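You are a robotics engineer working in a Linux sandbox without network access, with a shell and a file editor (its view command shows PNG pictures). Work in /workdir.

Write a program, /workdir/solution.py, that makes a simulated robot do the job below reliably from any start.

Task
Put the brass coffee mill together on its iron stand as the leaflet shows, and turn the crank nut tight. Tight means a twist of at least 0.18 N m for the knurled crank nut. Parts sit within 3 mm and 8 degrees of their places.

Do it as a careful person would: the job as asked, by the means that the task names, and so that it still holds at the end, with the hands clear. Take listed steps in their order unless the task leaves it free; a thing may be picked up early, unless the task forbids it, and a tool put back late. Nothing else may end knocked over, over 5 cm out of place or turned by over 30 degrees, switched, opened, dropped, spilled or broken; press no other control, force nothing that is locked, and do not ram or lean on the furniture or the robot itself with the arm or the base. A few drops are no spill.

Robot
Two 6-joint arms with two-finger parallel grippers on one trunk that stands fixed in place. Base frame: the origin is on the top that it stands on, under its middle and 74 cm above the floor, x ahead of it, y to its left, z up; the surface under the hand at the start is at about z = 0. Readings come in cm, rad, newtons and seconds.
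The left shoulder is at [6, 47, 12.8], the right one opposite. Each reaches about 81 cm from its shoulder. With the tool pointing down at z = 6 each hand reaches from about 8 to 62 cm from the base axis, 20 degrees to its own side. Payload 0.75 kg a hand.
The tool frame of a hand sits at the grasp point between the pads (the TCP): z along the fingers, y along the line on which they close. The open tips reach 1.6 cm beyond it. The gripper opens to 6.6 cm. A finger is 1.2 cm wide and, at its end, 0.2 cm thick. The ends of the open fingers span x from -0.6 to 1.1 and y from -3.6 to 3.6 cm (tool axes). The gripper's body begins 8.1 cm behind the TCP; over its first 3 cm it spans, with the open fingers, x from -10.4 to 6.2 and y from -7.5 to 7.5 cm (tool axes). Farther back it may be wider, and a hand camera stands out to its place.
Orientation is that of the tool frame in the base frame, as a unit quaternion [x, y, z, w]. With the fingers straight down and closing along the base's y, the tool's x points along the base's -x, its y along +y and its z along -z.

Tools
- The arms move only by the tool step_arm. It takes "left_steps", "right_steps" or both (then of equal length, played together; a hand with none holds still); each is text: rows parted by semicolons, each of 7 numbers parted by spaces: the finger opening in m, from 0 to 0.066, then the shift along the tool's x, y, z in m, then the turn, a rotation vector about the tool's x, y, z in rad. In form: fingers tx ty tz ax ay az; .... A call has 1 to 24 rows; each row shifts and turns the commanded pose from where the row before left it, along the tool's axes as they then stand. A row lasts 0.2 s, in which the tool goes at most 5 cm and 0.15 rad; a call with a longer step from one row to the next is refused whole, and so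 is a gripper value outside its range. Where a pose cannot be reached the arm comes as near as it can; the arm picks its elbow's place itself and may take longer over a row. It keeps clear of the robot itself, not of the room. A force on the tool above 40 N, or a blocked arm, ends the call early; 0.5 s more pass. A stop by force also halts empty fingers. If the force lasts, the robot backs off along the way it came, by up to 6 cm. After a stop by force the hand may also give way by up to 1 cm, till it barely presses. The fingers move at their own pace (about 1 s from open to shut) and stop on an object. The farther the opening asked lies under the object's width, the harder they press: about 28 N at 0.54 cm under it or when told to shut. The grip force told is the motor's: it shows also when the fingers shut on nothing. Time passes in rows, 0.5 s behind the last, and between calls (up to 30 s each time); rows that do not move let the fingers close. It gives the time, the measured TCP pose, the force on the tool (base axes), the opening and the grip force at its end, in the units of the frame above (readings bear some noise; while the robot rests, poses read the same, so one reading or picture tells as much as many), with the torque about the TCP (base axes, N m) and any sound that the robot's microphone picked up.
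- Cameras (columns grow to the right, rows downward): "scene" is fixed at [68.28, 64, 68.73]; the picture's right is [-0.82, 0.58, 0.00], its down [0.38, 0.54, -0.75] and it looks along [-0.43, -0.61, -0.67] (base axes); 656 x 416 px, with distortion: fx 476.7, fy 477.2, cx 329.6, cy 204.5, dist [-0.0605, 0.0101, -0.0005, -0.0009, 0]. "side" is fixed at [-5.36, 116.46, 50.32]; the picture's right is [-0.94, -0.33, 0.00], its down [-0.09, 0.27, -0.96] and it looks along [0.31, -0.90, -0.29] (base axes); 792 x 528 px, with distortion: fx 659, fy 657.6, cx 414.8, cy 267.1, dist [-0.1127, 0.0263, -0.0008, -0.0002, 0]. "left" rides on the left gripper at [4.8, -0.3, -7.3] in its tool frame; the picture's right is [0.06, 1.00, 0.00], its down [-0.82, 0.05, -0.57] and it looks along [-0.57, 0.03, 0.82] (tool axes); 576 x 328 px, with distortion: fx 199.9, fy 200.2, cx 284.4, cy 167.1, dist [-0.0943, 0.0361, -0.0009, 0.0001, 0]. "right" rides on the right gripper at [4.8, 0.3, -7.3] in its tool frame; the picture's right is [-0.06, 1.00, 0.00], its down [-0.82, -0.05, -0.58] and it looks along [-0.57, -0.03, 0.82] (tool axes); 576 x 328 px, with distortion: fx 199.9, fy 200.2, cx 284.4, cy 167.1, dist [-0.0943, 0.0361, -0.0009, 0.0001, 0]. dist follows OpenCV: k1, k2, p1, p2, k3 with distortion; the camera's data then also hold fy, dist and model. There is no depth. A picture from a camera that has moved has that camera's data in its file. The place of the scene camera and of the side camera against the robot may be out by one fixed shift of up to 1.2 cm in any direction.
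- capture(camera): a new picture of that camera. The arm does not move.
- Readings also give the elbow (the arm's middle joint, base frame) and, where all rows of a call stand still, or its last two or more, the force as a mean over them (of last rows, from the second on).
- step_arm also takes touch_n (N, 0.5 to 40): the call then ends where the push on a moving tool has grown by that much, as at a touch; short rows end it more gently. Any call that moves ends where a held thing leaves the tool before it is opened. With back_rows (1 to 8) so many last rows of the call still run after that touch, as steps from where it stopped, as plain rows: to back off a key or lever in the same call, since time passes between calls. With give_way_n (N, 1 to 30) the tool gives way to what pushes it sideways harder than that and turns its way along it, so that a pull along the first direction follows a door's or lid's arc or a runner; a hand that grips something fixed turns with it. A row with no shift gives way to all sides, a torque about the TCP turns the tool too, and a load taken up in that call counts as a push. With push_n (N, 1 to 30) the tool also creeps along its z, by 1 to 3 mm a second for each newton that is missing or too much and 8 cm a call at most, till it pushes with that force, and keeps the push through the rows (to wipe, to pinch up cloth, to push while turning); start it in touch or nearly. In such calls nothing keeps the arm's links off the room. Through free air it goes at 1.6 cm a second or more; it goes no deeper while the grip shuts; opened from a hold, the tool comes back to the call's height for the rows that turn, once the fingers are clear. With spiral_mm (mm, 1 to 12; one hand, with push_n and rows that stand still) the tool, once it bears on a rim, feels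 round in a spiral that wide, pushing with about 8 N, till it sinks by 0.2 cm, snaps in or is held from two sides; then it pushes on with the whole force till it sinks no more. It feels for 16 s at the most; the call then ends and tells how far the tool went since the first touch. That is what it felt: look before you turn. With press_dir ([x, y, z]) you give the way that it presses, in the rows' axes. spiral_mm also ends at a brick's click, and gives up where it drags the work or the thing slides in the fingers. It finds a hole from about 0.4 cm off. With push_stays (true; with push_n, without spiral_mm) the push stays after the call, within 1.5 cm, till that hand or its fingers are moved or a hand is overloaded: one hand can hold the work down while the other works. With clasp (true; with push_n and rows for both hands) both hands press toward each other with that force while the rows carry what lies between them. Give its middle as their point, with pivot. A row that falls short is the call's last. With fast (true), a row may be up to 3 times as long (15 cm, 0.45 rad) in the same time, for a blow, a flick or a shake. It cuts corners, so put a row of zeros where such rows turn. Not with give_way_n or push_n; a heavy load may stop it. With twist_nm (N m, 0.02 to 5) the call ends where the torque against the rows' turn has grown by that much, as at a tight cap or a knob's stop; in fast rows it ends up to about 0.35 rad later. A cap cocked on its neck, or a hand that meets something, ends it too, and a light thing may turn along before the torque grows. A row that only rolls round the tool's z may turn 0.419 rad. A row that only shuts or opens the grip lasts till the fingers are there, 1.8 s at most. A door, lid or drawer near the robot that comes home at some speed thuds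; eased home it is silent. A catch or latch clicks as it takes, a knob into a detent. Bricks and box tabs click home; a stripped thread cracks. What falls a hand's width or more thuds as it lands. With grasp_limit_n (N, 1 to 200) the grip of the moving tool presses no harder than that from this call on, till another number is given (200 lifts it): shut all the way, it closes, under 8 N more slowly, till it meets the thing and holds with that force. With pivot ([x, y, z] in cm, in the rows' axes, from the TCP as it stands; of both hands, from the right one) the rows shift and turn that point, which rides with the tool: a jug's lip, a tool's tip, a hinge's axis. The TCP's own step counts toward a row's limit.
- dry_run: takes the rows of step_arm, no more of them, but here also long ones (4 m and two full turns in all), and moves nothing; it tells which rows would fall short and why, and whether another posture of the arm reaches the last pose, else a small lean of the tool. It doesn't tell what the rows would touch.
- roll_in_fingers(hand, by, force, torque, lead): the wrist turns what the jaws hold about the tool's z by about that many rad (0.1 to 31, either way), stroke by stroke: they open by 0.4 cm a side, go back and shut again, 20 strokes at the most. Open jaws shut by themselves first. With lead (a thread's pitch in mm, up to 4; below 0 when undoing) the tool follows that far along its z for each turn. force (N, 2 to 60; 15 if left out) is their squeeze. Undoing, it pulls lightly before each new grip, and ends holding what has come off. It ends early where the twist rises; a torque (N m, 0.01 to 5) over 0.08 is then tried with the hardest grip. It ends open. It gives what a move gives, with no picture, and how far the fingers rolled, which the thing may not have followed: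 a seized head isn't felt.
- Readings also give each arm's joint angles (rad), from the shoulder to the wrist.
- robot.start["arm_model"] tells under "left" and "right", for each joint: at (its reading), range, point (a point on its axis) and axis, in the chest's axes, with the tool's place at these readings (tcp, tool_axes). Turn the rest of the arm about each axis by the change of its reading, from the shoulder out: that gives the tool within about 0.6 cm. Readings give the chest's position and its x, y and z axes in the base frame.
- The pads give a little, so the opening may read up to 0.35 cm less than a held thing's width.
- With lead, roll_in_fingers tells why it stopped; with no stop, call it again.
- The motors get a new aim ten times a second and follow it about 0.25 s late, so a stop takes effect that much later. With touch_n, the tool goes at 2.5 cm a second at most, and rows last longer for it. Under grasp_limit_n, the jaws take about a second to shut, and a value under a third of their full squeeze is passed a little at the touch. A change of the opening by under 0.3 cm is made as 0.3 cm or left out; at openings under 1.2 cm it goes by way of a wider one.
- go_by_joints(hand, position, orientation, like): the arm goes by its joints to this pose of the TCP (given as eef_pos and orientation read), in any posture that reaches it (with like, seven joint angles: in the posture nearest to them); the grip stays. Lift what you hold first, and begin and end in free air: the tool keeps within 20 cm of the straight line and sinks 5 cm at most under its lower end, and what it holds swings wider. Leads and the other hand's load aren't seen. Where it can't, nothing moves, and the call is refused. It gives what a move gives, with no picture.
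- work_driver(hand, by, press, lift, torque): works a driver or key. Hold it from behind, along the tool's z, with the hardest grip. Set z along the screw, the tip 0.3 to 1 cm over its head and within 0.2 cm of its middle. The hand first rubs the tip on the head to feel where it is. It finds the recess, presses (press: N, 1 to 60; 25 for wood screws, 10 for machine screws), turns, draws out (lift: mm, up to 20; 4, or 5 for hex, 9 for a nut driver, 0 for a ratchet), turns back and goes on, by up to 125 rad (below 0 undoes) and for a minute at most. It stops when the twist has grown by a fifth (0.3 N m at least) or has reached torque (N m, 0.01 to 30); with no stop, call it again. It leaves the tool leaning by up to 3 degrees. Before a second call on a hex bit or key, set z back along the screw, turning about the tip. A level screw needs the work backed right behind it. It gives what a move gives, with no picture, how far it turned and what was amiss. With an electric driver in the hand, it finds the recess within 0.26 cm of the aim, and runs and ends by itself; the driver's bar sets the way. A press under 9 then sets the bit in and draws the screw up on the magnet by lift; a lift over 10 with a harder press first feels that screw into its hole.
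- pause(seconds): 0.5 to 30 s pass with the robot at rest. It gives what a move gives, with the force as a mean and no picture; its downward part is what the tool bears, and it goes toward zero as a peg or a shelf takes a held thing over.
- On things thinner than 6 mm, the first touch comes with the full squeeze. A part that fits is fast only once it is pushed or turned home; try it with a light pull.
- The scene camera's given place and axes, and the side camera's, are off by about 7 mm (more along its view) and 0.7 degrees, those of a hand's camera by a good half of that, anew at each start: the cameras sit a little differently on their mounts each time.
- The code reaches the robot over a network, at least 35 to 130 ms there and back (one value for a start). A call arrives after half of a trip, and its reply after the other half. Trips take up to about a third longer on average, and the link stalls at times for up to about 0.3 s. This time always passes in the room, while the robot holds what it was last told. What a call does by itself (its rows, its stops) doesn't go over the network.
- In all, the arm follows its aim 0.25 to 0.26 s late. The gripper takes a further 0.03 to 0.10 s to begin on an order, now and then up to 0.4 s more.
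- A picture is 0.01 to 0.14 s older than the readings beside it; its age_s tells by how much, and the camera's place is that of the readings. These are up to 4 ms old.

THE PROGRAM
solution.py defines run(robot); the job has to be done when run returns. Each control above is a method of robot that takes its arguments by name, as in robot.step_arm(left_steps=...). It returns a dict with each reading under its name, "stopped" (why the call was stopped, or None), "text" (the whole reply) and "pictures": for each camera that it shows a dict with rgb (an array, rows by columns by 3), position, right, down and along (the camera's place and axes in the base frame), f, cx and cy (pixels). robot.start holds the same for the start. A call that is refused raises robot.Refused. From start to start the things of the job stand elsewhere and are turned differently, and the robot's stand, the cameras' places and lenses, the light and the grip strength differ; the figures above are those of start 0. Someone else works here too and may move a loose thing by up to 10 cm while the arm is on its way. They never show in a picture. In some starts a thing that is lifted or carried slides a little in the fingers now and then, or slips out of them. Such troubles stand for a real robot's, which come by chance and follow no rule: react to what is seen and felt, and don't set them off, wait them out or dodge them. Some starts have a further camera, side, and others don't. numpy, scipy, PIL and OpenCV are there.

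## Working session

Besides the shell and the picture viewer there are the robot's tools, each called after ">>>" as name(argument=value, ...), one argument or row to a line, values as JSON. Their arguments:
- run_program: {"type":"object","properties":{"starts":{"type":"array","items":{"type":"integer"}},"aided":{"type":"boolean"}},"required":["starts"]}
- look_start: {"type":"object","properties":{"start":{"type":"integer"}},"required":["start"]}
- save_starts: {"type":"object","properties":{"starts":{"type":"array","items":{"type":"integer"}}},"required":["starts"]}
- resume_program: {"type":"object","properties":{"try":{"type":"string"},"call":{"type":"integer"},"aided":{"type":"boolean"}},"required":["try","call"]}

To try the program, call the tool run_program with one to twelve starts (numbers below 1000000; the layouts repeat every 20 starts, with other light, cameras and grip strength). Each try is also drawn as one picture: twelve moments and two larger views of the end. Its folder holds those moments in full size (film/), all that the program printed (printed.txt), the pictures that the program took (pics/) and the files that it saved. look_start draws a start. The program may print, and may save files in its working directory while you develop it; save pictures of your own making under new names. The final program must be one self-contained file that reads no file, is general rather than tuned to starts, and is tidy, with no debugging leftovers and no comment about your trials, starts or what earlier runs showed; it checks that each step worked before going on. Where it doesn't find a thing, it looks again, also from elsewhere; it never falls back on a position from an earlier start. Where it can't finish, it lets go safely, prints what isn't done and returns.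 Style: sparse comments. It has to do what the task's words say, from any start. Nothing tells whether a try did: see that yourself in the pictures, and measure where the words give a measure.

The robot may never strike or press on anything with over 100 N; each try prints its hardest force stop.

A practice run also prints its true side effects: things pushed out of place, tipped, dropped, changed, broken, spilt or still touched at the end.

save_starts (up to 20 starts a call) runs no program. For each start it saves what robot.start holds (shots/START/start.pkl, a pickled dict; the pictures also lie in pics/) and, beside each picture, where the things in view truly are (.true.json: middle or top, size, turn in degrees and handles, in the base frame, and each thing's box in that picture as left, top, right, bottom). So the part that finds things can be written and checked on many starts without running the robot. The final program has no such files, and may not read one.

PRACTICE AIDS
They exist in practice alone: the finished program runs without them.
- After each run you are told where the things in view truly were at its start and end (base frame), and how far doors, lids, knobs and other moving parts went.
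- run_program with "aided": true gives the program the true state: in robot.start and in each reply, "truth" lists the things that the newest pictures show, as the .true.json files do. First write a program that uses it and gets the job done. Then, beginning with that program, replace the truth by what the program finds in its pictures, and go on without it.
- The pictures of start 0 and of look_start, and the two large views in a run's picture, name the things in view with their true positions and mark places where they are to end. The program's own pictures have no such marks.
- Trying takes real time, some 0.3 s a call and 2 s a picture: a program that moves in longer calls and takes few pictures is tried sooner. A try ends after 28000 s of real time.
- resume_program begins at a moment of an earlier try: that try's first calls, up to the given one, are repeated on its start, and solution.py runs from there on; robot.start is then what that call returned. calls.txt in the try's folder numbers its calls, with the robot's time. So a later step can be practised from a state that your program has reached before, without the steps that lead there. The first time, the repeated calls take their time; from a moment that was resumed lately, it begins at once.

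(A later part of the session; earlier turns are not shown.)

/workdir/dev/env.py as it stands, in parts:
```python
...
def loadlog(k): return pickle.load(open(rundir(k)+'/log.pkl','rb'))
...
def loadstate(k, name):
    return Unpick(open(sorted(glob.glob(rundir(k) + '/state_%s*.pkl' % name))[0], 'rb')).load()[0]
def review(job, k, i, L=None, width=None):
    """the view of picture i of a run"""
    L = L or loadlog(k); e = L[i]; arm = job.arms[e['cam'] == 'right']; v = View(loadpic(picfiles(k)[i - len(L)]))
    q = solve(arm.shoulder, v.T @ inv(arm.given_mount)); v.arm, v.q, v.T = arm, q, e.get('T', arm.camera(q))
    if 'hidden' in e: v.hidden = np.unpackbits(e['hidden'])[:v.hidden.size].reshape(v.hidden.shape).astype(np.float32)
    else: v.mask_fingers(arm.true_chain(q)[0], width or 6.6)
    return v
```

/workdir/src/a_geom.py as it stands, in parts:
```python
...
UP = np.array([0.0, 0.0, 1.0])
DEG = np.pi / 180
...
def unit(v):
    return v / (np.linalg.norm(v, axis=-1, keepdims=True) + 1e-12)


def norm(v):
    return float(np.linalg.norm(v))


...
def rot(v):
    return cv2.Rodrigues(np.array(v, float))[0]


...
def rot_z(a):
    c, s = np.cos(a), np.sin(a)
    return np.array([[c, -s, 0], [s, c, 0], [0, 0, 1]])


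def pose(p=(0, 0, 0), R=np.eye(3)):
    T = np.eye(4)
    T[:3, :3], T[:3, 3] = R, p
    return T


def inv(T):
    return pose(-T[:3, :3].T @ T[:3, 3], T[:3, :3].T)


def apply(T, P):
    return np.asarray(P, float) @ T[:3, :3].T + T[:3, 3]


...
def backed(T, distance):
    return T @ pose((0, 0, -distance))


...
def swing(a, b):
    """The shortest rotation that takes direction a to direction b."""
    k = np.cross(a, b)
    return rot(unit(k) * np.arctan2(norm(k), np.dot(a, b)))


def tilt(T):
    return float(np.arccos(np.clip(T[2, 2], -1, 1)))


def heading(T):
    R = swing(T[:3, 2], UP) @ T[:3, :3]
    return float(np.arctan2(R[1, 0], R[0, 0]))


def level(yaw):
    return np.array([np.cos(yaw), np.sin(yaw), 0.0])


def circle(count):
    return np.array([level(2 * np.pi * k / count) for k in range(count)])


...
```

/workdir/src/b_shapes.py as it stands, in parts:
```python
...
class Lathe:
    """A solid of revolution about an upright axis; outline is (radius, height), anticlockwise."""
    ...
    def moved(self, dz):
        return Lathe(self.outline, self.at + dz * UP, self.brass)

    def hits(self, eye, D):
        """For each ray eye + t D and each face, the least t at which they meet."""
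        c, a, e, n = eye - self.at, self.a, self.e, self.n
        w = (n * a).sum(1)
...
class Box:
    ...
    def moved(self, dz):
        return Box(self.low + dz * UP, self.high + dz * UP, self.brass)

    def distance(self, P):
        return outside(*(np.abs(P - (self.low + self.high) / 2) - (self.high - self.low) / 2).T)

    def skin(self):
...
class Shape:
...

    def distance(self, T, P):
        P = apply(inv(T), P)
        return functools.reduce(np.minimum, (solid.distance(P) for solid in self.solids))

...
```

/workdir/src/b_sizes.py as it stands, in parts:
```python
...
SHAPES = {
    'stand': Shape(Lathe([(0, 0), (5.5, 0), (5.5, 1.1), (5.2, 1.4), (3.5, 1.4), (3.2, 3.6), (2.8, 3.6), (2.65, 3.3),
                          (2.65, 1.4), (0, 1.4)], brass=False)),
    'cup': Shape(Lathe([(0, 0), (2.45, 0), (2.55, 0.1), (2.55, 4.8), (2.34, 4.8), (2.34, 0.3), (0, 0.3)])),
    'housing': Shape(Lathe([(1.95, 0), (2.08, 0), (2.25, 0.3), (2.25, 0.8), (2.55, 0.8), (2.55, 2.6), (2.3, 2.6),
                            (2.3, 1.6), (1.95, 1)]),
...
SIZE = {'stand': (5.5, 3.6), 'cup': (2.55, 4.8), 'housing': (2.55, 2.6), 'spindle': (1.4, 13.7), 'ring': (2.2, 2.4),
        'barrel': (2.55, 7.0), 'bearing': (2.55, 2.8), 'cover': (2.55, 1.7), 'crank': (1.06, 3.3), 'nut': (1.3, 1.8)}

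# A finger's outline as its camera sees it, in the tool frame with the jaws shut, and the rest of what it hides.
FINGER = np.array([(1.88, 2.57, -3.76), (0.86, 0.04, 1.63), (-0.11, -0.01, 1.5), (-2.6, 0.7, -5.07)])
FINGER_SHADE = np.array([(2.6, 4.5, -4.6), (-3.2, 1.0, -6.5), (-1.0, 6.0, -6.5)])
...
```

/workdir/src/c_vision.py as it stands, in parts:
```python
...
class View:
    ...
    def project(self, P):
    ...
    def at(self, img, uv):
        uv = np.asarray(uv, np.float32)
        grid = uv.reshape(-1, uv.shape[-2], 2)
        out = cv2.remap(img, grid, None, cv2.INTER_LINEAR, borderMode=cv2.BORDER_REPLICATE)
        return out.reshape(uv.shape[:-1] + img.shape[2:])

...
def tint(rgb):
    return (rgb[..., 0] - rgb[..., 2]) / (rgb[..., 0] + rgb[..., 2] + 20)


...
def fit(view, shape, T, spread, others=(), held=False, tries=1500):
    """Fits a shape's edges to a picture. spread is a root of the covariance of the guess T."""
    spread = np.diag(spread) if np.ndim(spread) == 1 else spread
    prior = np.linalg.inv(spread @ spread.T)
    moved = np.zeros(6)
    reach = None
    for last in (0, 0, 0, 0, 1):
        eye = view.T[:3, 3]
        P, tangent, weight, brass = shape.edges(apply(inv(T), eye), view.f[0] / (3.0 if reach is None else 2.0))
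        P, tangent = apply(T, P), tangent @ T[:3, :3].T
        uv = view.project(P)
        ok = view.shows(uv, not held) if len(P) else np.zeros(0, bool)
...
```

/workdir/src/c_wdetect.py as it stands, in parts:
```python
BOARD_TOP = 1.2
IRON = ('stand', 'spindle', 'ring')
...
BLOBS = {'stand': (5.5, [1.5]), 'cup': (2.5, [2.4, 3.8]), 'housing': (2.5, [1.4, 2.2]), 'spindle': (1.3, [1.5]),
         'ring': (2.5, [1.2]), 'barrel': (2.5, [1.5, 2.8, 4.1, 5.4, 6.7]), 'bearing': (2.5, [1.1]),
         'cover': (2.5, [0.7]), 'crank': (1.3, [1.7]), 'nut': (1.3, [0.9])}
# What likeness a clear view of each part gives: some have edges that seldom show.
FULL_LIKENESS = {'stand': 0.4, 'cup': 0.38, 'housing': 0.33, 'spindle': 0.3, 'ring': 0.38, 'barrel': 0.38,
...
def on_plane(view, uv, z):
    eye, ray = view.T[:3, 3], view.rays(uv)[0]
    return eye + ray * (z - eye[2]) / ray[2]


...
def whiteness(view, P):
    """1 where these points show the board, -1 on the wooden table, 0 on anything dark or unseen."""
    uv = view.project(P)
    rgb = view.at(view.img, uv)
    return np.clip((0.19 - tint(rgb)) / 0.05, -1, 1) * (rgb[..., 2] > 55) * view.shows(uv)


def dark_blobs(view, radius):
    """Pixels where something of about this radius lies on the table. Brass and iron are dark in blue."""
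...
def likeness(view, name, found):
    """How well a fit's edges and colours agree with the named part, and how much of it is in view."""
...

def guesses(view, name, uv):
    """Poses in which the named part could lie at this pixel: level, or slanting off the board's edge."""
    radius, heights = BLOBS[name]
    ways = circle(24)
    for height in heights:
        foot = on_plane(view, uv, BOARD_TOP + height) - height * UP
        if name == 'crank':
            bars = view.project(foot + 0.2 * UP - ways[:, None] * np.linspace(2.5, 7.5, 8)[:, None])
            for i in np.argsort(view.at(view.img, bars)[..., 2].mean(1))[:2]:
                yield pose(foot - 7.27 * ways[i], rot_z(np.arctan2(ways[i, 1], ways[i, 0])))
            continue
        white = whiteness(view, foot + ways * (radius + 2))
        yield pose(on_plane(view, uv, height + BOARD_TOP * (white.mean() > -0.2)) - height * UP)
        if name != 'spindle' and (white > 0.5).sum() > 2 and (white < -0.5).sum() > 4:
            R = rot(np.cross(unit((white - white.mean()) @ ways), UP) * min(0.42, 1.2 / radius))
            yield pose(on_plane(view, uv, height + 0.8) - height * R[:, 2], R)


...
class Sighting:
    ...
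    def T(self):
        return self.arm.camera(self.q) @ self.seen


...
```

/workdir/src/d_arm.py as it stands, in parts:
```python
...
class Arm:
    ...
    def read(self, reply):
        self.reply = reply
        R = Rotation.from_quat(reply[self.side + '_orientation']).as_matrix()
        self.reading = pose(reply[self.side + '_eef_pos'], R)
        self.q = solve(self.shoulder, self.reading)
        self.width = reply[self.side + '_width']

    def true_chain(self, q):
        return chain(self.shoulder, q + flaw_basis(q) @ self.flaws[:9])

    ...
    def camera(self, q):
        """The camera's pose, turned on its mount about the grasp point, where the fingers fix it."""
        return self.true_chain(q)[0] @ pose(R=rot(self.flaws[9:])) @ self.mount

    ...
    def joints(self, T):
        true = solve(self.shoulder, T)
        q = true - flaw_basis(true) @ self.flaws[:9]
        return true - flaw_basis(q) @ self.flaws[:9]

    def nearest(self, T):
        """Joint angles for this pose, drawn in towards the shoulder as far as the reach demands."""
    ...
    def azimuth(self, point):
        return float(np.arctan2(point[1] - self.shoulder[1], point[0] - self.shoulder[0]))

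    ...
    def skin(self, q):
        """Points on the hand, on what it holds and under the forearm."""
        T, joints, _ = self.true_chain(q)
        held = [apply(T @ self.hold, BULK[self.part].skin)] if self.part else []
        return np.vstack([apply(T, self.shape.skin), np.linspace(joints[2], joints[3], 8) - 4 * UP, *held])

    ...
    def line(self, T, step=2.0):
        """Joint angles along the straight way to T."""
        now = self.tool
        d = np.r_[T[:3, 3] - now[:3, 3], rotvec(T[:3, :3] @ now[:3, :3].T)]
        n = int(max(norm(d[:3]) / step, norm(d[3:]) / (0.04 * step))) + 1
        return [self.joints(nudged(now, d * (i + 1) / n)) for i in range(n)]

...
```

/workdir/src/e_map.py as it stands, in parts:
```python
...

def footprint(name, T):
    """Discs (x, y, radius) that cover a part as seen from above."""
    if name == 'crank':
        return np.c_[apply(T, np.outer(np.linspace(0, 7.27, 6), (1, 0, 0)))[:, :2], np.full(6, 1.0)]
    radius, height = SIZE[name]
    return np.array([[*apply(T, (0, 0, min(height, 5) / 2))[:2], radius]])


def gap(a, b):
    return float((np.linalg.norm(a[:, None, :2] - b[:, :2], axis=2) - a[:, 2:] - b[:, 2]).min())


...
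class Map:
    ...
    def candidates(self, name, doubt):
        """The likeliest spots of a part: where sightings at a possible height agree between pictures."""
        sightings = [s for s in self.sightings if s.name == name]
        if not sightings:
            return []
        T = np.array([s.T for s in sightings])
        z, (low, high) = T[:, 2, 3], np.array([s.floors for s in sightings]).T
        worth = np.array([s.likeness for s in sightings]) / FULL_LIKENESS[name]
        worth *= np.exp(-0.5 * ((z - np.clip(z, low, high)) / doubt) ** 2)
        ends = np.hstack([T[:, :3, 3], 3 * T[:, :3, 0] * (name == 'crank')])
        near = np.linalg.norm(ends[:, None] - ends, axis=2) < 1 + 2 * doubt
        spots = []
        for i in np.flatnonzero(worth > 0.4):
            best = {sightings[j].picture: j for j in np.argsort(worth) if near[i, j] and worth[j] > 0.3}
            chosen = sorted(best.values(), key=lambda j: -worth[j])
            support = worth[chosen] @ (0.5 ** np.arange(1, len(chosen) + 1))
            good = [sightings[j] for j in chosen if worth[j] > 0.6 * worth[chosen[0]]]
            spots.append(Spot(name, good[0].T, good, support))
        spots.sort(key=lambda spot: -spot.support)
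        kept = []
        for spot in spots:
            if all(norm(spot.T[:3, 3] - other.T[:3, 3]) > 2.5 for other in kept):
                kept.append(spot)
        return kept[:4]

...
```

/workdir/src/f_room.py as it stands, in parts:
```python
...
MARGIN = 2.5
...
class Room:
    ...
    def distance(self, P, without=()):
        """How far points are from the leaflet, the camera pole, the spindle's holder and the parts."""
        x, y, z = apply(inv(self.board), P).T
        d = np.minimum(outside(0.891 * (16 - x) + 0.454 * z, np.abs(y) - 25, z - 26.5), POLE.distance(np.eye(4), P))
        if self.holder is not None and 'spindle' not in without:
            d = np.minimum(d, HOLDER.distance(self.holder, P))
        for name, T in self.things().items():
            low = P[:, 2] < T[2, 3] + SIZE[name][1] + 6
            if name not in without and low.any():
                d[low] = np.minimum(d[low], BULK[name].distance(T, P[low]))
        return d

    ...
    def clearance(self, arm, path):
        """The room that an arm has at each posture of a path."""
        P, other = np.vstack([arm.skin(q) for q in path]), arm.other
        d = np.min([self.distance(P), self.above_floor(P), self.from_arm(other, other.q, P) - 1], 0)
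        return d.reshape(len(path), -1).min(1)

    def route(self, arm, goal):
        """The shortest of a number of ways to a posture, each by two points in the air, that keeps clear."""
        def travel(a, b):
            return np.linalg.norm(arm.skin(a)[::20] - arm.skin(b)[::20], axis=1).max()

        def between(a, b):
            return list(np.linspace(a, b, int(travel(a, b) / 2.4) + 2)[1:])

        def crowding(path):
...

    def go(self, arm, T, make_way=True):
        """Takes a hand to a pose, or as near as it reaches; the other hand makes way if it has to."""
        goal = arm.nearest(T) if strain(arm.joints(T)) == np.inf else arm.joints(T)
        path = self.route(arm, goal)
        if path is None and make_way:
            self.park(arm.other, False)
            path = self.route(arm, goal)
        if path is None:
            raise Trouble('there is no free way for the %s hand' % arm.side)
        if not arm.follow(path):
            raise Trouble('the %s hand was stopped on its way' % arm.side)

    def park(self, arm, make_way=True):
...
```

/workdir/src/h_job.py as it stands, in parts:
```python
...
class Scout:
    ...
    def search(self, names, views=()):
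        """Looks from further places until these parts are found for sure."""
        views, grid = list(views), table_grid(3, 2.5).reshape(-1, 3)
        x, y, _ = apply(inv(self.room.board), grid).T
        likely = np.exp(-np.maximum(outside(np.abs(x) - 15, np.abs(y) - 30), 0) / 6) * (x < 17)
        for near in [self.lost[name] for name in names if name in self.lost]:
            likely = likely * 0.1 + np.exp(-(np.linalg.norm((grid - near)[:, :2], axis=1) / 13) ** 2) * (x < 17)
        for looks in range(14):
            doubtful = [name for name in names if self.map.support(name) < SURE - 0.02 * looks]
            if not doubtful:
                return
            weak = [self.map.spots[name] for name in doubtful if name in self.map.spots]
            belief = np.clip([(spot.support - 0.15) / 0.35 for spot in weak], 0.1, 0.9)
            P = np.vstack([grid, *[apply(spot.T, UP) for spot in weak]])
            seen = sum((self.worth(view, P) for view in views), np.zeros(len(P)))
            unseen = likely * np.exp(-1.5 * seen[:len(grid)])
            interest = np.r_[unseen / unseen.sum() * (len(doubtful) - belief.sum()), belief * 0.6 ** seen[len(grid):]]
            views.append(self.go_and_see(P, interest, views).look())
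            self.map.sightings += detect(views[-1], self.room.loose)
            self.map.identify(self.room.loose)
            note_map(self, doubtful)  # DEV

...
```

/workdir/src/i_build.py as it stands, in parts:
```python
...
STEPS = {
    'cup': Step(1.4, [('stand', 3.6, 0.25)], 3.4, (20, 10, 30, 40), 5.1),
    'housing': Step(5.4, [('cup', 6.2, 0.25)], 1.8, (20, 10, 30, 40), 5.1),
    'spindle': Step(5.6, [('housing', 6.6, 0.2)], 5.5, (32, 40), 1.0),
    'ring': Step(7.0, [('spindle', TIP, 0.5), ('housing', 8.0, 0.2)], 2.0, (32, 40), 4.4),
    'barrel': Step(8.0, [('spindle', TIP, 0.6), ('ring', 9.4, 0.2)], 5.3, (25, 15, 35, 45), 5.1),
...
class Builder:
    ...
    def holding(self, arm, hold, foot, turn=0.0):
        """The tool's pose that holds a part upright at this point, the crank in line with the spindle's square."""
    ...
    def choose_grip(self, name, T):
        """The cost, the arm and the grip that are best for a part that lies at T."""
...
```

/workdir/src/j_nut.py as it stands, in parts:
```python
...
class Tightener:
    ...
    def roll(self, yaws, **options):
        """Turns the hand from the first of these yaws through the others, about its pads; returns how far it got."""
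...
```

View /workdir/pics/s.png

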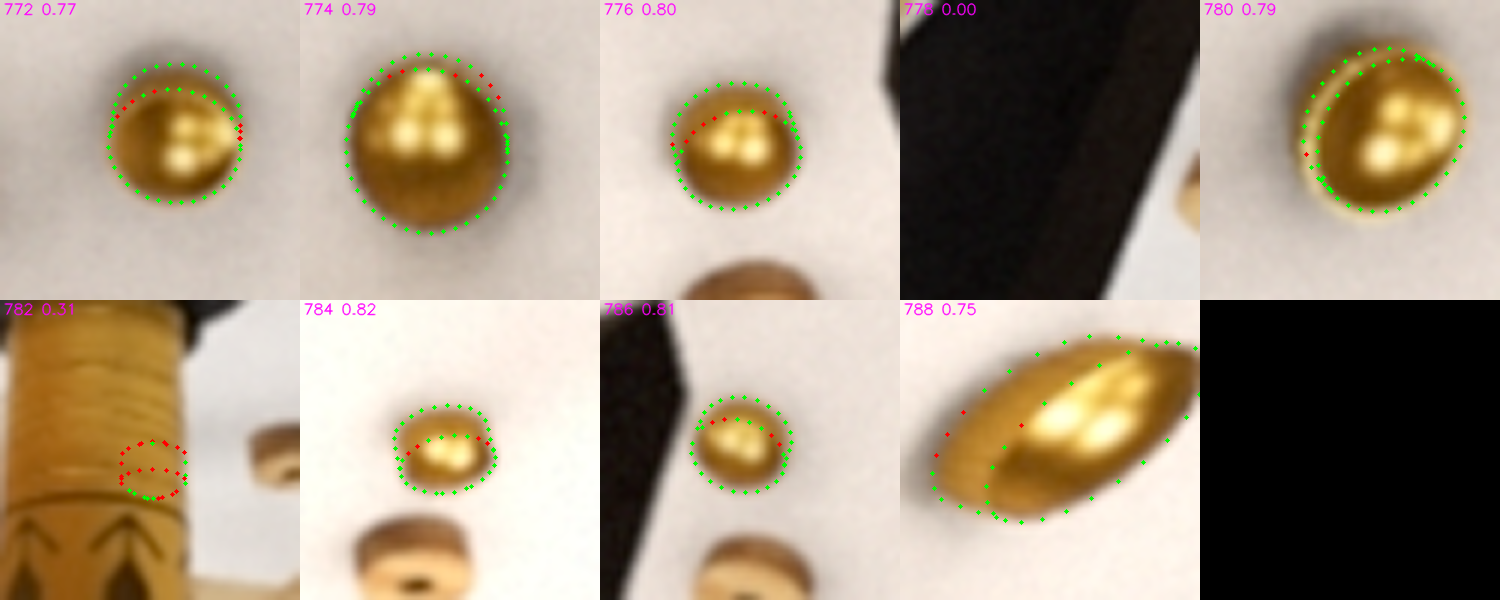

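```bash
cd /workdir && cp -r src dev/src_032 && python - <<'EOF'
import re
def sub(f, a, b, n=1):
    s = open('src/' + f).read(); assert s.count(a) >= 1, (f, a); open('src/' + f, 'w').write(s.replace(a, b) if n == 0 else s.replace(a, b, n))

# shapes: lowest point
sub('b_shapes.py', '''        return Lathe(self.outline, self.at + dz * UP, self.brass)
''', '''        return Lathe(self.outline, self.at + dz * UP, self.brass)

    def lowest(self, up):
        return (self.a @ (-norm(up[:2]), up[2])).min() + self.at @ up
''')
sub('b_shapes.py', '''        return Box(self.low + dz * UP, self.high + dz * UP, self.brass)
''', '''        return Box(self.low + dz * UP, self.high + dz * UP, self.brass)

    def lowest(self, up):
        return np.minimum(self.low * up, self.high * up).sum()
''')
sub('b_shapes.py', '''    def distance(self, T, P):
        P = apply(inv(T), P)
''', '''    def lowest(self, T):
        return T[2, 3] + min(solid.lowest(T[2, :3]) for solid in self.solids)

    def distance(self, T, P):
        P = apply(inv(T), P)
''')
sub('a_geom.py', '''def heading(T):
    R = swing(T[:3, 2], UP) @ T[:3, :3]
    return float(np.arctan2(R[1, 0], R[0, 0]))
''', '''def toppled(T):
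    return tilt(T) > 50 * DEG
''')
sub('b_sizes.py', '''
# A finger's outline''', '''
# For a part that has toppled: the angles about its x axis at which it can lie, the point to take it by, its width
# there, and the tilt from which it still falls back on its foot.
Fallen = collections.namedtuple('Fallen', 'angles handle width steady')
FALLEN = {
    'cup': Fallen((90, 180), (0, 0, 2.6), 5.1, 20),
    'housing': Fallen((90, 180), (0, 0, 1.6), 5.1, 30),
    'spindle': Fallen((95,), (0, 0, 5.5), 1.0, -1),
    'ring': Fallen((90, 180), (0, 0, 1.2), 4.4, 30),
    'barrel': Fallen((90, 180), (0, 0, 3.5), 5.1, 10),
    'bearing': Fallen((134, 180), (0, 0, 0.8), 5.1, 45),
    'cover': Fallen((90, 150, 180), (0, 0, 0.5), 5.1, 70),
    'crank': Fallen((90, -90), (7.27, 0, 1.9), 2.0, 5),
    'nut': Fallen((90, 150, 180), (0, 0, 0.85), 2.55, 30),
}

# A finger's outline''')
# rotation spread in the part's own axes
sub('c_vision.py', '''    """Fits a shape's edges to a picture. spread is a root of the covariance of the guess T."""
    spread = np.diag(spread) if np.ndim(spread) == 1 else spread
''', '''    """Fits a shape's edges to a picture; spread is a root of the covariance of the guess T, turns in its own axes."""
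    spread = np.diag(spread) if np.ndim(spread) == 1 else spread
    spread = np.vstack([spread[:3], T[:3, :3] @ spread[3:]])
''')
EOF
grep -n "heading" src/*.py dev/*.py | head; cat src/j_nut.py
```

```text
dev/brd.py:12:    print(k, B[:2, 3] - b[:2], '%.1f' % (heading(B) / DEG), 'stand err', M.spots['stand'].T[:2, 3] - truth['stand']['centre'][:2], '%.1f %.1f' % (t1 - t0, time.time() - t1))
dev/exp2.py:48:    if n == 'crank': yaw = az(a, p) + np.clip(wrap(heading(T) - az(a, p)), -1, 1)
dev/exp2.py:69:    return pose(p, rot_z(az(a, p) - tool_yaw if yaw is None else yaw - heading(part)) @ up @ part[:3, :3]) @ inv(hold)
dev/plan2.py:5:    print(n,'at',T[:3,3],'tilt',tilt(T)/DEG,T[:3,2],'stand',job.room.stand[:3,3], 'crank yaw', heading(job.stack['crank'])/DEG if 'crank' in job.stack else '')
dev/t12.py:3:T = room.map.spots['nut'].T; print(T[:3,3], room.stand[:3,3], room.holder[:3,3], heading(room.stack['crank'])/DEG, room.map.spots.keys())
# ---------------------------------------------------------------- tightening the nut

TWIST = 0.45  # N m; friction under the nut takes a share, and at least 0.18 has to be left
FLATS = np.pi / 4  # the pads hold the knurl best across its flats, which come round this often
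NUT_OPENING = 4.0
NUT_DOWN = 18.4


class Tightener:
    """One hand turns the nut, stroke by stroke, while the other bars the crank's way so that the spindle stays."""

    def __init__(self, scout):
        self.scout, self.room = scout, scout.room
        self.nut = (self.room.stand @ self.room.stack['nut'])[:3, 3]
        self.idle, self.widths, self.tight = [], [2.33], False
        cost, self.arm, self.lean, self.yaws, self.post, self.way = min(self.plans(), key=lambda plan: plan[0])
        note('post', self.arm.side, self.lean, '%.1f %.1f' % (self.yaws[0], self.yaws[-1]), 'turn %.0f' % (wrap(self.way - self.arm.azimuth(self.nut)) / DEG), 'cost %.1f' % cost)  # DEV

    def on_nut(self, yaw):
        """The tool's pose with the pads on the knurl and the fingertips just above the crank's hub."""
        return self.arm.over(self.nut + 0.55 * UP, self.lean, yaw / DEG) @ pose(-PAD)

    def sweep(self):
        """The hand's lean and the yaws that it can pass, clockwise, on the side away from the other hand."""
        sweeps, side = [], np.sign(self.arm.shoulder[1])
        for self.lean in (0, 4, 8, 12, 16, 20, 25):
            yaws = [0.0]
            for step, count in ((0.14 * side, 15), (-0.14 * side, 3)):
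                for yaw in step * np.arange(1, count + 1):
                    q = self.arm.joints(self.on_nut(yaw))
                    if strain(q) == np.inf or q[2] < 0.58:
                        break
                    yaws.append(yaw)
            sweeps.append((min(np.ptp(yaws), 2.0) - self.lean / 25, self.lean, np.sort(yaws)[::-1]))
        return max(sweeps, key=lambda sweep: sweep[0])[1:]

    def plans(self):
        """Ways to share the work: cost, turning arm, its lean and yaws, the barring hand's pose and its bearing."""
        room, axis = self.room, apply(self.room.stand, 19.4 * UP)
        for self.arm in room.arms:
            arm, post = self.arm, self.arm.other
            self.lean, yaws = self.sweep()
            hand, bar = copy.copy(arm), copy.copy(post)
            hand.opening, bar.opening = NUT_OPENING, 0.0
            swept = np.vstack([hand.skin(arm.joints(self.on_nut(yaw))) for yaw in yaws])
            for turn, lean in itertools.product((90, 75, 105, 60, 45), (48, 55, 40)):
                way = arm.azimuth(axis) - np.sign(arm.shoulder[1]) * turn * DEG
                point = axis + 7.3 * level(way)
                T = post.over(point, lean, wrap(way + np.pi - post.azimuth(point)) / 2 / DEG) @ pose((-PAD[0], 0, 0))
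                free = min(room.distance(bar.skin(post.joints(backed(T, d)))).min() for d in (0, 2, 4))
                gaps = room.from_arm(bar, post.joints(T), swept).reshape(len(yaws), -1).min(1)
                cost = strain(post.joints(T)) + abs(turn - 90) / 30 + abs(lean - 48) / 10 + 10 * max(0, 1.5 - free)
                for cut in range(min(5, len(yaws) - 1)):
                    keep = slice(0, len(yaws) - cut) if arm.side == 'left' else slice(cut, None)
                    span = np.ptp(yaws[keep])
                    yield (cost + 3 * max(0, 1.6 - gaps[keep].min()) + 6 / span + 10 * max(0, 1.3 - span)
                           + self.lean / 6, arm, self.lean, yaws[keep], T, way)

    def roll(self, yaws, **options):
        """Turns the hand from the first of these yaws through the others, about its pads; returns how far it got."""
        arm, start = self.arm, facing(self.arm.tool)
        steps = [arm.joints(self.on_nut(yaw) @ pose((PAD[0], 0, 0))) for yaw in yaws]
        path, pads = [arm.q + q - steps[0] for q in steps[1:]], apply(arm.tool, PAD)
        arm.follow([q + arm.wrist_step(q, PAD, pads - apply(arm.true_chain(q)[0], PAD)) for q in path], **options)
        asked = yaws[-1] - yaws[0]
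        return yaws[0] + asked / 2 + wrap(facing(arm.tool) - start - asked / 2)

    def swing_back(self, yaw, start):
        self.arm.jaws(NUT_OPENING)
        self.roll(np.linspace(yaw, start, 2 + int(abs(start - yaw) / 0.4)), fast=True)
        if start > yaw + 0.3:
            self.idle.append(-self.arm.twist)

    def approach(self, yaw):
        """Brings the open fingers down round the nut."""
        arm = self.arm
        arm.follow(arm.line(backed(self.on_nut(yaw), 3), 3))
        self.nut = self.scout.sight(arm, 'nut', pose(self.nut), 0.4, 0.02)[:3, 3]
        arm.settle(raised(self.on_nut(yaw), 0.2), PAD, 0.15, 0.2)

    def grip(self, yaw, depth):
        """Looks at the nut between the open fingers, centres them on it and shuts them."""
        arm, view = self.arm, self.arm.look()
        found = best_fit(view, SHAPES['nut'], pose(self.nut), spread_of('nut', 0.2, 0.02, 0.15), held=True)
        overlay(view, [found])  # DEV
        if found.score > 0.4:
            self.nut = np.r_[apply(found.T, 0.7 * UP)[:2], (found.T[2, 3] + self.nut[2]) / 2]
        else:
            self.approach(yaw)
        arm.settle(self.on_nut(yaw), PAD, 0.07, depth, 3 * DEG)
        arm.jaws(0)
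        note('nut', found.T[:3, 3], '%.2f' % found.score, apply(arm.tool, PAD) - self.nut - 0.55 * UP, arm.width, nut_truth())  # DEV
        if not 2.0 < arm.width < 2.8:
            raise Trouble('the fingers have missed the nut')
        self.widths.append(arm.width)

    @property
    def on_flats(self):
        return abs(self.arm.width - np.percentile(self.widths, 10)) < 0.065

    @property
    def twist(self):
        """The twist on the nut: what the wrist reads, less what it read while it turned freely."""
        return self.arm.twist - (np.median([0.1, 0.1] + self.idle[:20]))

    def spin(self):
        """A whole stroke, for a nut that runs freely; returns the same as press."""
        yaw = self.roll(self.yaws, twist_nm=0.14)
        if self.arm.reply['stopped']:
            return yaw, yaw, 0.14, False
        self.idle.append(self.arm.twist)
        if self.arm.width > 2:
            self.widths.append(self.arm.width)
        return yaw, yaw, self.twist, False

    def press(self, yaw):
        """Turns on in small steps until the twist is reached or the jaws are forced apart.

        Returns the yaw at the end, that of the knurl's flats, the greatest twist, and whether it met a limit."""
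        twists, flats, end, firm = [0.0], yaw, max(yaw - FLATS - 0.1, self.yaws[-1]), self.on_flats
        log = []  # DEV
        while twists[-1] < TWIST and yaw > end + 0.03 and self.on_flats == firm and self.arm.width > 2:
            step = min(np.interp(twists[-1], (0.05, 0.25), (0.13, 0.05)), max(0.04, yaw - end))
            yaw = min(self.roll([yaw, yaw - step]), yaw - 0.2 * step)
            twists.append(self.twist)
            flats = yaw if max(twists) < 0.07 else flats
            log.append('%.0f:%.2f%s' % (yaw / DEG, twists[-1], '' if self.on_flats else '/%.2f' % self.arm.width))  # DEV
        note('press', ' '.join(log), self.arm.width, apply(self.arm.tool, PAD) - self.nut)  # DEV
        limit = twists[-1] >= TWIST or firm and not self.on_flats
        yaw = self.roll([yaw, yaw + 0.02 + 0.45 * max(twists[-1], 0)])
        return yaw, flats if limit else yaw, max(twists), limit

    def screw_down(self):
        arm, room, yaws, post = self.arm, self.room, self.yaws, self.arm.other
        room.park(post)
        arm.opening, post.opening = NUT_OPENING, 0.0
        room.go(arm, backed(self.on_nut(yaws[len(yaws) // 2]), 3))
        room.go(post, backed(self.post, 4), False)
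        post.settle(self.post, PAD, 0.2, 0.2)
        self.approach(yaws[0])
        # The last strokes are made with the jaws closing along the push that the barred crank puts on the nut.
        top = np.clip(wrap(self.way + np.pi - arm.azimuth(self.nut)) + FLATS, yaws[-1] + 1.4, yaws[0])
        firm, start, turned, proof, regrips = False, yaws[0], 0.0, 0.0, 0
        while proof < 1:
            if turned > 26 * np.pi:
                raise Trouble('the nut does not get tight')
            if norm(apply(post.tool, PAD) - apply(self.post, PAD)) > 1:
                note('post off', apply(post.tool, PAD) - apply(self.post, PAD))  # DEV
                post.settle(self.post, PAD, 0.3, 0.3)
            self.grip(start, 0.12 if firm else 0.25)
            if firm and not self.on_flats and regrips < 3:
                yaw, flats, regrips = start, start + FLATS / 3, regrips + 1
            else:
                yaw, flats, twist, limit = self.press(start) if firm else self.spin()
                turned, regrips = turned + max(start - yaw, 0.8), 0
                proof = max(0, proof + (np.interp(twist, (0.15, 0.25, 0.36), (0, 0.2, 0.34)) if limit else -0.1))
                firm = twist > 0.11 or limit or proof > 0
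                note('stroke %.0f total %.0f twist %.2f friction %.2f proof %.2f' % ((start - yaw) / DEG, turned / DEG, twist, arm.twist - self.twist, proof), arm.width, 'LIMIT' if limit else '')  # DEV
            start = top - (top - flats) % FLATS if firm else yaws[0]
            if proof < 1:
                self.swing_back(yaw, start)
        self.tight = True
        room.stack.update(crank=pose(STEPS['crank'].seat * UP, rot_z(self.way + 0.25)), nut=pose(NUT_DOWN * UP))
        arm.let_go(NUT_OPENING + 0.6)
        post.let_go(0)

    def straighten(self):
        """Checks the whole mill, and draws its top back over the stand where the work has pushed it aside."""
        arm, room, yaw = self.arm, self.room, self.yaws[np.abs(self.yaws).argmin()]
        for tries in range(4):
            self.scout.surround(11)
            offsets = stack_offsets(room, [eye.look() for eye in room.arms])
            note('offsets', {name: (10 * d).round(1).tolist() for name, d in offsets.items()}, true_offsets())  # DEV
            aside = (offsets['cover'] + offsets['nut']) / 2 * (1, 1, 0)
            if norm(aside) < 0.12 + 0.02 * tries or tries == 3:
                break
            arm.opening = NUT_OPENING
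            room.go(arm, backed(self.on_nut(yaw), 3))
            self.approach(yaw)
            self.grip(yaw, 0.2)
            arm.settle(pose(-aside) @ arm.tool, PAD, 0.03, 0.2, 3 * DEG)
            arm.let_go(NUT_OPENING)
        return [name for name, offset in offsets.items() if norm(offset) > 0.45]
```

```bash
cd /workdir && cat > dev/ed.py <<'EOF'
def sub(f, a, b):
    s = open('/workdir/src/' + f).read(); assert s.count(a) == 1, (f, s.count(a), a); open('/workdir/src/' + f, 'w').write(s.replace(a, b))
def between(f, a, b, new):
    """replaces from the start of a up to the start of b (None: the end)"""
    s = open('/workdir/src/' + f).read(); assert s.count(a) == 1, (f, s.count(a), a); i = s.index(a); j = len(s) if b is None else s.index(b, i)
    open('/workdir/src/' + f, 'w').write(s[:i] + new + s[j:])
EOF
python - <<'EOF'
exec(open('/workdir/dev/ed.py').read())
between('c_wdetect.py', 'def guesses(view, name, uv):', None, '''def standing_guesses(view, name, uv):
    """Poses in which the named part could stand at this pixel: level, or slanting off the board's edge."""
    radius, heights = BLOBS[name]
    ways = circle(24)
    for height in heights:
        foot = on_plane(view, uv, BOARD_TOP + height) - height * UP
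        if name == 'crank':
            bars = view.project(foot + 0.2 * UP - ways[:, None] * np.linspace(2.5, 7.5, 8)[:, None])
            for i in np.argsort(view.at(view.img, bars)[..., 2].mean(1))[:2]:
                yield pose(foot - 7.27 * ways[i], rot_z(np.arctan2(ways[i, 1], ways[i, 0])))
            continue
        white = whiteness(view, foot + ways * (radius + 2))
        yield pose(on_plane(view, uv, height + BOARD_TOP * (white.mean() > -0.2)) - height * UP)
        if name != 'spindle' and (white > 0.5).sum() > 2 and (white < -0.5).sum() > 4:
            R = rot(np.cross(unit((white - white.mean()) @ ways), UP) * min(0.42, 1.2 / radius))
            yield pose(on_plane(view, uv, height + 0.8) - height * R[:, 2], R)


def ridge(view, line):
    """How much darker the picture is along these points than on both sides of them."""
    across = np.outer((-1.3, -0.35, 0, 0.35, 1.3), unit(np.cross(line[-1] - line[0], UP)))
    blue = view.at(view.img, view.project(line[:, None] + across))[..., 2]
    return np.clip(blue[:, ::4].min(1) - blue[:, 1:4].min(1), 0, 50).mean()


def toppled_guesses(view, name, uv):
    """Poses in which the named part could lie at this pixel after a fall."""
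    floor = BOARD_TOP * (whiteness(view, on_plane(view, uv, 2) + 4 * circle(24)).mean() > -0.2)
    for angle in FALLEN[name].angles:
        T = pose(R=rot((angle * DEG, 0, 0))) @ pose(-blob_middle(name))
        middle = on_plane(view, uv, floor - SHAPES[name].lowest(T))
        count = 72 if name in SHAFTS else 1 if angle == 180 else 12
        poses = [pose(middle, rot_z(2 * np.pi * k / count)) @ T for k in range(count)]
        if name in SHAFTS:
            marks = np.array([ridge(view, apply(T, SHAFTS[name])) for T in poses])
            marks *= (marks >= np.roll(marks, 1)) & (marks >= np.roll(marks, -1))
            poses = [poses[k] for k in np.argsort(-marks)[:2]]
        yield from poses


def blob_middle(name):
    return np.array((0, 0, 1.8) if name == 'spindle' else FALLEN[name].handle)


def guess_spread(view, name, T):
    ray = unit(T[:3, 3] - view.T[:3, 3])
    lean = 0.05 + 0.15 * tilt(T) if not toppled(T) else 0.05 if name in SHAFTS else 0.15
    spread = np.diag([0.18 * BLOBS[name][0]] * 3 + [lean] * 2 + [turn_spread(name, 0.1)])
    spread[:3, :3] += np.outer(ray, ray)
    if toppled(T):
        spread[:3, 3:] = T[:3, :3] @ np.cross(blob_middle(name), spread[3:, 3:]).T
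    return spread


def floors(view, name, T):
    """The lowest and highest that a part's foot can be here, going by what it is seen to lie on."""
    if toppled(T):
        return np.array([0, BOARD_TOP + 0.2]) + T[2, 3] - SHAPES[name].lowest(T)
    if name == 'spindle':
        return BOARD_TOP + 0.4, BOARD_TOP + 0.4
    white = whiteness(view, T[:3, 3] + circle(24) * (8.5 if name == 'crank' else BLOBS[name][0] + 1.2))
    board, table = (white > 0.5).sum(), (white < -0.5).sum()
    if board > 11 and table < 3:
        return BOARD_TOP, BOARD_TOP
    return (0.0, 0.0) if table > 15 and board == 0 else (0.0, BOARD_TOP + 0.4)


class Sighting:
    """A part's pose relative to the camera of one picture."""

    def __init__(self, view, name, found):
        self.arm, self.q, self.name, self.seen = view.arm, view.q, name, inv(view.T) @ found.T
        self.picture = id(view.q)
        self.likeness, self.floors = likeness(view, name, found), floors(view, name, found.T)
        blur = np.linalg.inv(found.info / 4 + 1e-3 * np.eye(6))
        self.info = np.linalg.inv(blur + np.diag([0.12, 0.12, 0.12, 0.009, 0.009, 0.009]) ** 2)
        self.height_doubt = min(np.sqrt(blur[2, 2]), 1.0)

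    @property
    def T(self):
        return self.arm.camera(self.q) @ self.seen


def detect(view, names, fallen=()):
    """Sightings of the named parts at the dark blobs of a picture; the fallen ones may lie any way up."""
    found, view.T = [], view.arm.camera(view.q)
    for radius in sorted({BLOBS[name][0] for name in names}):
        for uv in dark_blobs(view, radius):
            inside = on_plane(view, uv, 2.2) + radius * np.vstack([0.25 * circle(6), 0.6 * circle(10)])
            greyest, yellowest = np.percentile(tint(view.at(view.img, view.project(inside))), (25, 75))
            for name in names:
                coloured = greyest < 0.45 if name in IRON else yellowest > 0.2 or name == 'crank'
                if BLOBS[name][0] != radius or not coloured:
                    continue
                for T in [*standing_guesses(view, name, uv), *(toppled_guesses(view, name, uv) if name in fallen else ())]:
                    match = fit(view, SHAPES[name], T, guess_spread(view, name, T), tries=600)
                    if match.score > 0.45:
                        found.append(Sighting(view, name, match))
    return [sighting for sighting in found if sighting.likeness > 0.03]


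def turn_spread(name, angle):
    return angle if name == 'crank' else 1e-3


''')
sub('c_wdetect.py', '''# What likeness a clear''', '''SHAFTS = {'spindle': np.linspace((0, 0, 4), (0, 0, 13), 10), 'crank': np.linspace((0, 0, 0.16), (5.5, 0, 0.16), 10)}
# What likeness a clear''')
between('e_map.py', 'def footprint(', 'def gap(', '''def footprint(name, T):
    """Discs (x, y, radius) that cover a part as seen from above."""
    radius, height = SIZE[name]
    if name == 'crank':
        ends = (0, 0, 0), (7.27, 0, 0)
    else:
        ends = (min(radius, height / 2) * UP, max(height - radius, height / 2) * UP)
    return np.c_[apply(T, np.linspace(*ends, 6))[:, :2], np.full(6, radius)]


''')
sub('e_map.py', '''        worth *= np.exp(-0.5 * ((z - np.clip(z, low, high)) / doubt) ** 2)
        ends = np.hstack([T[:, :3, 3], 3 * T[:, :3, 0] * (name == 'crank')])
''', '''        worth *= np.exp(-0.5 * ((z - np.clip(z, low, high)) / np.hypot(doubt, [s.height_doubt for s in sightings])) ** 2)
        ends = np.hstack([T[:, :3, 3], 1.5 * T[:, :3, 2], 3 * T[:, :3, 0] * (name == 'crank')])
''')
sub('h_job.py', "self.map.sightings += detect(views[-1], self.room.loose)", "self.map.sightings += detect(views[-1], self.room.loose, set(names) & set(self.lost) & set(FALLEN))")
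between('f_room.py', '    def route(self, arm, goal):', '    def go(self', '''    def route(self, arm, goal, pulls):
        """The best of a number of ways to a posture, each by two points in the air, and how much room it lacks.

        pulls are the lengths and bearings by which the hand may draw back while it rises."""
        def travel(a, b):
            return np.linalg.norm(arm.skin(a)[::20] - arm.skin(b)[::20], axis=1).max()

        def between(a, b):
            return list(np.linspace(a, b, int(travel(a, b) / 2.4) + 2)[1:])

        def crowding(path):
            return 6 * (np.maximum(MARGIN - self.clearance(arm, path), 0) ** 2).sum()

        def ways_out(q):
            T = arm.true_chain(q)[0]
            yield 0.0, [q]
            for lift, (pull, bearing) in itertools.product((4, 9, 15, 22), pulls):
                shares, back = np.linspace(0, 1, int(np.hypot(lift, pull) / 2.2) + 2)[1:], -level(q[0] + bearing * DEG)
                path = [q] + [arm.nearest(pose(s * lift * UP + s * s * pull * back) @ T) for s in shares]
                yield np.hypot(lift, pull) + crowding(path[1:]), path

        ways = [(a + b + travel(out[-1], back[-1]), out, back)
                for (a, out), (b, back) in itertools.product(ways_out(arm.q), ways_out(goal))]
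        best = (np.inf, None)
        for cost, out, back in sorted(ways, key=lambda way: way[0]):
            if cost < best[0]:
                middle = between(out[-1], back[-1])
                best = min(best, (cost + crowding(middle), out[1:] + middle + back[-2::-1]), key=lambda way: way[0])
        room = self.clearance(arm, [arm.q] + best[1])
        return best[1], min(room[0], room[-1], 1.5) - room.min(), room.min()

    def free_way(self, arm, goal):
        for pulls in ([(0, 0), (12, 0)], [(0, 0), *itertools.product((6, 12), range(-120, 121, 40))]):
            path, lack, room = self.route(arm, goal, pulls)
            if lack < 0.25:
                return path
        return path if lack < 0.5 or room > 0.3 else None

''')
sub('f_room.py', '''        path = self.route(arm, goal)
        if path is None and make_way:
            self.park(arm.other, False)
            path = self.route(arm, goal)
''', '''        path = self.free_way(arm, goal)
        if path is None and make_way:
            self.park(arm.other, False)
            path = self.free_way(arm, goal)
''')
sub('f_room.py', "if self.holder is not None and 'spindle' not in without:", "if self.holder is not None:")
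EOF
cat > dev/t20.py <<'EOF'
exec(open('/workdir/dev/env.py').read())
for k, st in (('032_start2', 'nut_576'), ('032_start8', 'nut_560'), ('032_start7', 'nut_563')):
    job = loadstate(k, st); room = job.room; b = job.builder
    arm = room.arms[1]
    if arm.part:
        hover = apply(room.stand, STEPS['nut'].hover * UP)
        T = b.holding(arm, arm.hold, hover - 4 * level(arm.azimuth(hover)))
    else:
        spot = room.map.spots['nut']; cost, arm, grip = b.choose_grip('nut', spot.T); T = backed(spot.T @ grip, 6); arm.opening = 4.6
    goal = arm.joints(T); t = time.time()
    path = room.free_way(arm, goal)
    print(k, '%.1f s' % (time.time() - t), None if path is None else room.clearance(arm, [arm.q] + path).round(1))
    if path: print(np.array([arm.true_chain(q)[0][:3, 3] for q in path[::3]]).round(0).tolist())
EOF
python dev/t20.py
cat > dev/t24.py <<'EOF'
exec(open('/workdir/dev/env.py').read())
k='032_start10'; L=loadlog(k); job=loadstate(k,'crank_522'); job.arms=job.room.arms
for c in range(524,552,2):
    i=min(range(len(L)), key=lambda i: abs(L[i]['call']-c)); v=review(job,k,i,L); t=time.time()
    S=sorted(detect(v,['crank'],['crank']), key=lambda s:-s.likeness)
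    print(c,'%.1fs'%(time.time()-t),[('%.2f'%s.likeness, apply(s.T,(3.6,0,1.65)).round(1).tolist(), int(tilt(s.T)/DEG), '%.2f'%s.height_doubt) for s in S[:3]])
k='032_start4'; L=loadlog(k); job=loadstate(k,'nut_770'); job.arms=job.room.arms
for c in range(772,790,2):
    i=min(range(len(L)), key=lambda i: abs(L[i]['call']-c)); v=review(job,k,i,L); t=time.time()
    S=sorted(detect(v,['nut'],['nut']), key=lambda s:-s.likeness)
    print(c,'%.1fs'%(time.time()-t),[('%.2f'%s.likeness, apply(s.T,(0,0,0.9)).round(1).tolist(), int(tilt(s.T)/DEG), '%.2f'%s.height_doubt) for s in S[:5]])
EOF
python dev/t24.py
```

```text
032_start2 1.2 s None
032_start8 1.0 s [0.6 0.2 1.3 2.4 3.9 4.3 3.6 3.6 4.  4.6 5.3 5.9 7.3 9.  6.6 5.2 4.2 3.3]
[[46.0, -12.0, 8.0], [45.0, -17.0, 11.0], [43.0, -16.0, 17.0], [40.0, -15.0, 23.0], [37.0, -16.0, 29.0], [33.0, -12.0, 26.0]]
032_start7 2.0 s [4.7 5.3 5.4 5.1 4.7 4.2 4.  5.2 4.3 3.7 3.4 3.1 2.8 2.7 2.5 2.8 3.4 4.1 4.8 5.7 6.7 7.8 5.7 4.1 2.3 1.9 1.9 1.2 1.3]
[[28.0, 3.0, 19.0], [29.0, -1.0, 23.0], [31.0, -9.0, 27.0], [34.0, -10.0, 25.0], [36.0, -12.0, 22.0], [39.0, -14.0, 20.0], [42.0, -16.0, 18.0], [44.0, -14.0, 16.0], [46.0, -8.0, 12.0], [46.0, -6.0, 8.0]]
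524 2.3s [('0.33', [23.5, -22.1, 2.3], 95, '0.18'), ('0.32', [23.5, -22.1, 2.3], 95, '0.19'), ('0.05', [43.7, -11.6, 1.9], 90, '1.00')]
526 2.7s [('0.34', [23.3, -22.3, 2.4], 89, '0.58'), ('0.10', [29.2, -0.0, 2.5], 90, '1.00'), ('0.06', [30.5, 2.7, 2.6], 90, '1.00')]
528 1.7s []
530 2.2s [('0.34', [23.4, -22.1, 2.3], 89, '0.27'), ('0.14', [23.0, -23.3, 3.4], 88, '0.56')]
532 1.8s [('0.08', [42.8, -0.9, 3.3], 89, '1.00'), ('0.08', [42.5, -8.0, 3.7], 89, '1.00'), ('0.08', [43.4, -8.9, 1.3], 0, '1.00')]
534 2.0s [('0.09', [42.8, -0.9, 3.3], 89, '1.00'), ('0.08', [42.5, -8.0, 3.8], 89, '1.00'), ('0.07', [42.7, -0.9, 3.5], 89, '1.00')]
536 1.6s []
538 1.9s []
540 2.1s [('0.09', [34.1, -39.7, 1.6], 89, '1.00'), ('0.05', [42.2, -28.8, 4.4], 96, '1.00')]
542 1.5s []
544 2.2s [('0.07', [18.9, -39.6, 1.2], 88, '1.00')]
546 2.2s []
548 0.7s []
550 3.7s [('0.32', [23.2, -22.1, 2.6], 89, '1.00')]
772 2.9s [('0.37', [28.3, -13.4, 1.6], 73, '0.84'), ('0.37', [28.3, -13.0, 1.3], 0, '0.68'), ('0.28', [28.4, -13.3, 1.7], 149, '0.60'), ('0.28', [28.3, -13.3, 1.7], 150, '0.62'), ('0.25', [28.4, -13.6, 2.1], 74, '0.90')]
774 2.9s [('0.40', [28.6, -13.5, 1.6], 1, '0.46'), ('0.34', [28.5, -13.3, 1.9], 62, '0.61'), ('0.30', [28.4, -13.3, 2.2], 56, '0.59'), ('0.28', [28.5, -13.4, 1.8], 65, '0.69'), ('0.27', [28.6, -13.5, 1.4], 68, '0.71')]
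776 3.7s [('0.39', [29.0, -13.2, 1.5], 0, '0.81'), ('0.38', [28.5, -13.4, 1.7], 82, '0.89'), ('0.32', [28.5, -13.6, 2.0], 71, '0.95'), ('0.31', [28.6, -13.4, 1.7], 78, '0.93'), ('0.30', [28.2, -13.4, 2.1], 83, '0.93')]
778 1.7s [('0.10', [33.5, -9.0, 3.0], 90, '1.00'), ('0.08', [33.7, -8.8, 3.1], 91, '1.00'), ('0.07', [33.7, -9.8, 2.1], 161, '1.00'), ('0.07', [33.8, -9.8, 2.1], 161, '1.00'), ('0.07', [33.5, -8.8, 3.1], 91, '1.00')]
780 2.3s [('0.33', [27.1, -12.9, -0.6], 82, '0.91'), ('0.30', [27.2, -12.8, -0.5], 80, '0.86'), ('0.27', [27.0, -12.8, -0.9], 152, '0.70'), ('0.27', [26.9, -12.7, -0.9], 152, '0.70'), ('0.25', [27.4, -13.0, 0.1], 2, '0.66')]
782 1.9s []
784 3.7s [('0.43', [29.1, -12.9, 1.6], 1, '1.00'), ('0.41', [29.0, -13.0, 1.4], 104, '1.00'), ('0.28', [28.9, -13.1, 1.5], 176, '1.00'), ('0.27', [29.2, -12.9, 1.5], 77, '1.00'), ('0.27', [29.5, -12.6, 0.9], 164, '1.00')]
786 4.9s [('0.43', [29.4, -13.3, 1.0], 0, '1.00'), ('0.40', [28.7, -13.4, 1.5], 90, '1.00'), ('0.37', [28.7, -13.5, 1.6], 85, '1.00'), ('0.34', [28.6, -13.3, 1.7], 84, '1.00'), ('0.32', [28.6, -13.5, 1.8], 80, '1.00')]
788 3.0s [('0.33', [28.3, -13.0, 1.8], 1, '0.61'), ('0.26', [28.3, -13.2, 1.6], 96, '0.69'), ('0.20', [28.3, -13.2, 1.7], 176, '0.56'), ('0.19', [28.3, -13.1, 1.6], 178, '0.60'), ('0.19', [28.3, -13.2, 1.7], 176, '0.57')]
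```

```bash
cd /workdir && python - <<'EOF'
exec(open('/workdir/dev/ed.py').read())
sub('f_room.py', '''            for lift, (pull, bearing) in itertools.product((4, 9, 15, 22), pulls):
                shares, back = np.linspace(0, 1, int(np.hypot(lift, pull) / 2.2) + 2)[1:], -level(q[0] + bearing * DEG)
                path = [q] + [arm.nearest(pose(s * lift * UP + s * s * pull * back) @ T) for s in shares]
''', '''            for lift, (pull, bearing, delay) in itertools.product((4, 9, 15, 22), pulls):
                shares, back = np.linspace(0, 1, int(np.hypot(lift, pull) / 2.2) + 2)[1:], -level(q[0] + bearing * DEG)
                path = [q] + [arm.nearest(pose(s ** (3 - delay) * lift * UP + s ** delay * pull * back) @ T)
                              for s in shares]
''')
sub('f_room.py', "pulls are the lengths and bearings by which the hand may draw back while it rises.", "pulls tell how the hand may draw back while it rises: how far, on what bearing, and first (1) or last (2).")
sub('f_room.py', "for pulls in ([(0, 0), (12, 0)], [(0, 0), *itertools.product((6, 12), range(-120, 121, 40))]):", '''usual = [(0, 0, 2), (12, 0, 2)]
        for pulls in (usual, usual + list(itertools.product((6, 12), range(-120, 121, 40), (1, 2)))):''')
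EOF
python dev/t20.py
```

```text
032_start2 3.2 s [0.5 0.5 1.8 2.3 2.4 3.2 3.  2.4 1.8 2.4 2.7 3.2 4.  5.1 6.5 5.1 4.3 4.3 3.8 3.2 3.4]
[[49.0, -8.0, 7.0], [51.0, -12.0, 10.0], [49.0, -11.0, 16.0], [47.0, -12.0, 22.0], [45.0, -13.0, 27.0], [40.0, -12.0, 27.0], [34.0, -12.0, 25.0]]
032_start8 2.7 s [ 0.6  1.7  2.4  3.   3.8  5.4  7.7 10.6  8.8  7.3  6.2  4.9  3.9  3.1  2.9  2.8  3.3]
[[46.0, -13.0, 7.0], [45.0, -18.0, 9.0], [44.0, -23.0, 16.0], [41.0, -19.0, 19.0], [37.0, -15.0, 22.0], [32.0, -12.0, 25.0]]
032_start7 4.1 s [4.7 5.3 4.9 4.6 4.2 3.7 3.9 5.1 4.2 3.4 2.8 2.3 2.1 1.9 2.2 2.8 3.3 3.8 4.6 5.5 4.4 3.6 2.9 2.8 3.  2.3 1.7 1.3]
[[28.0, 3.0, 19.0], [30.0, -1.0, 23.0], [35.0, -7.0, 27.0], [38.0, -8.0, 26.0], [41.0, -9.0, 25.0], [43.0, -11.0, 24.0], [46.0, -13.0, 23.0], [48.0, -9.0, 14.0], [48.0, -6.0, 9.0]]
```

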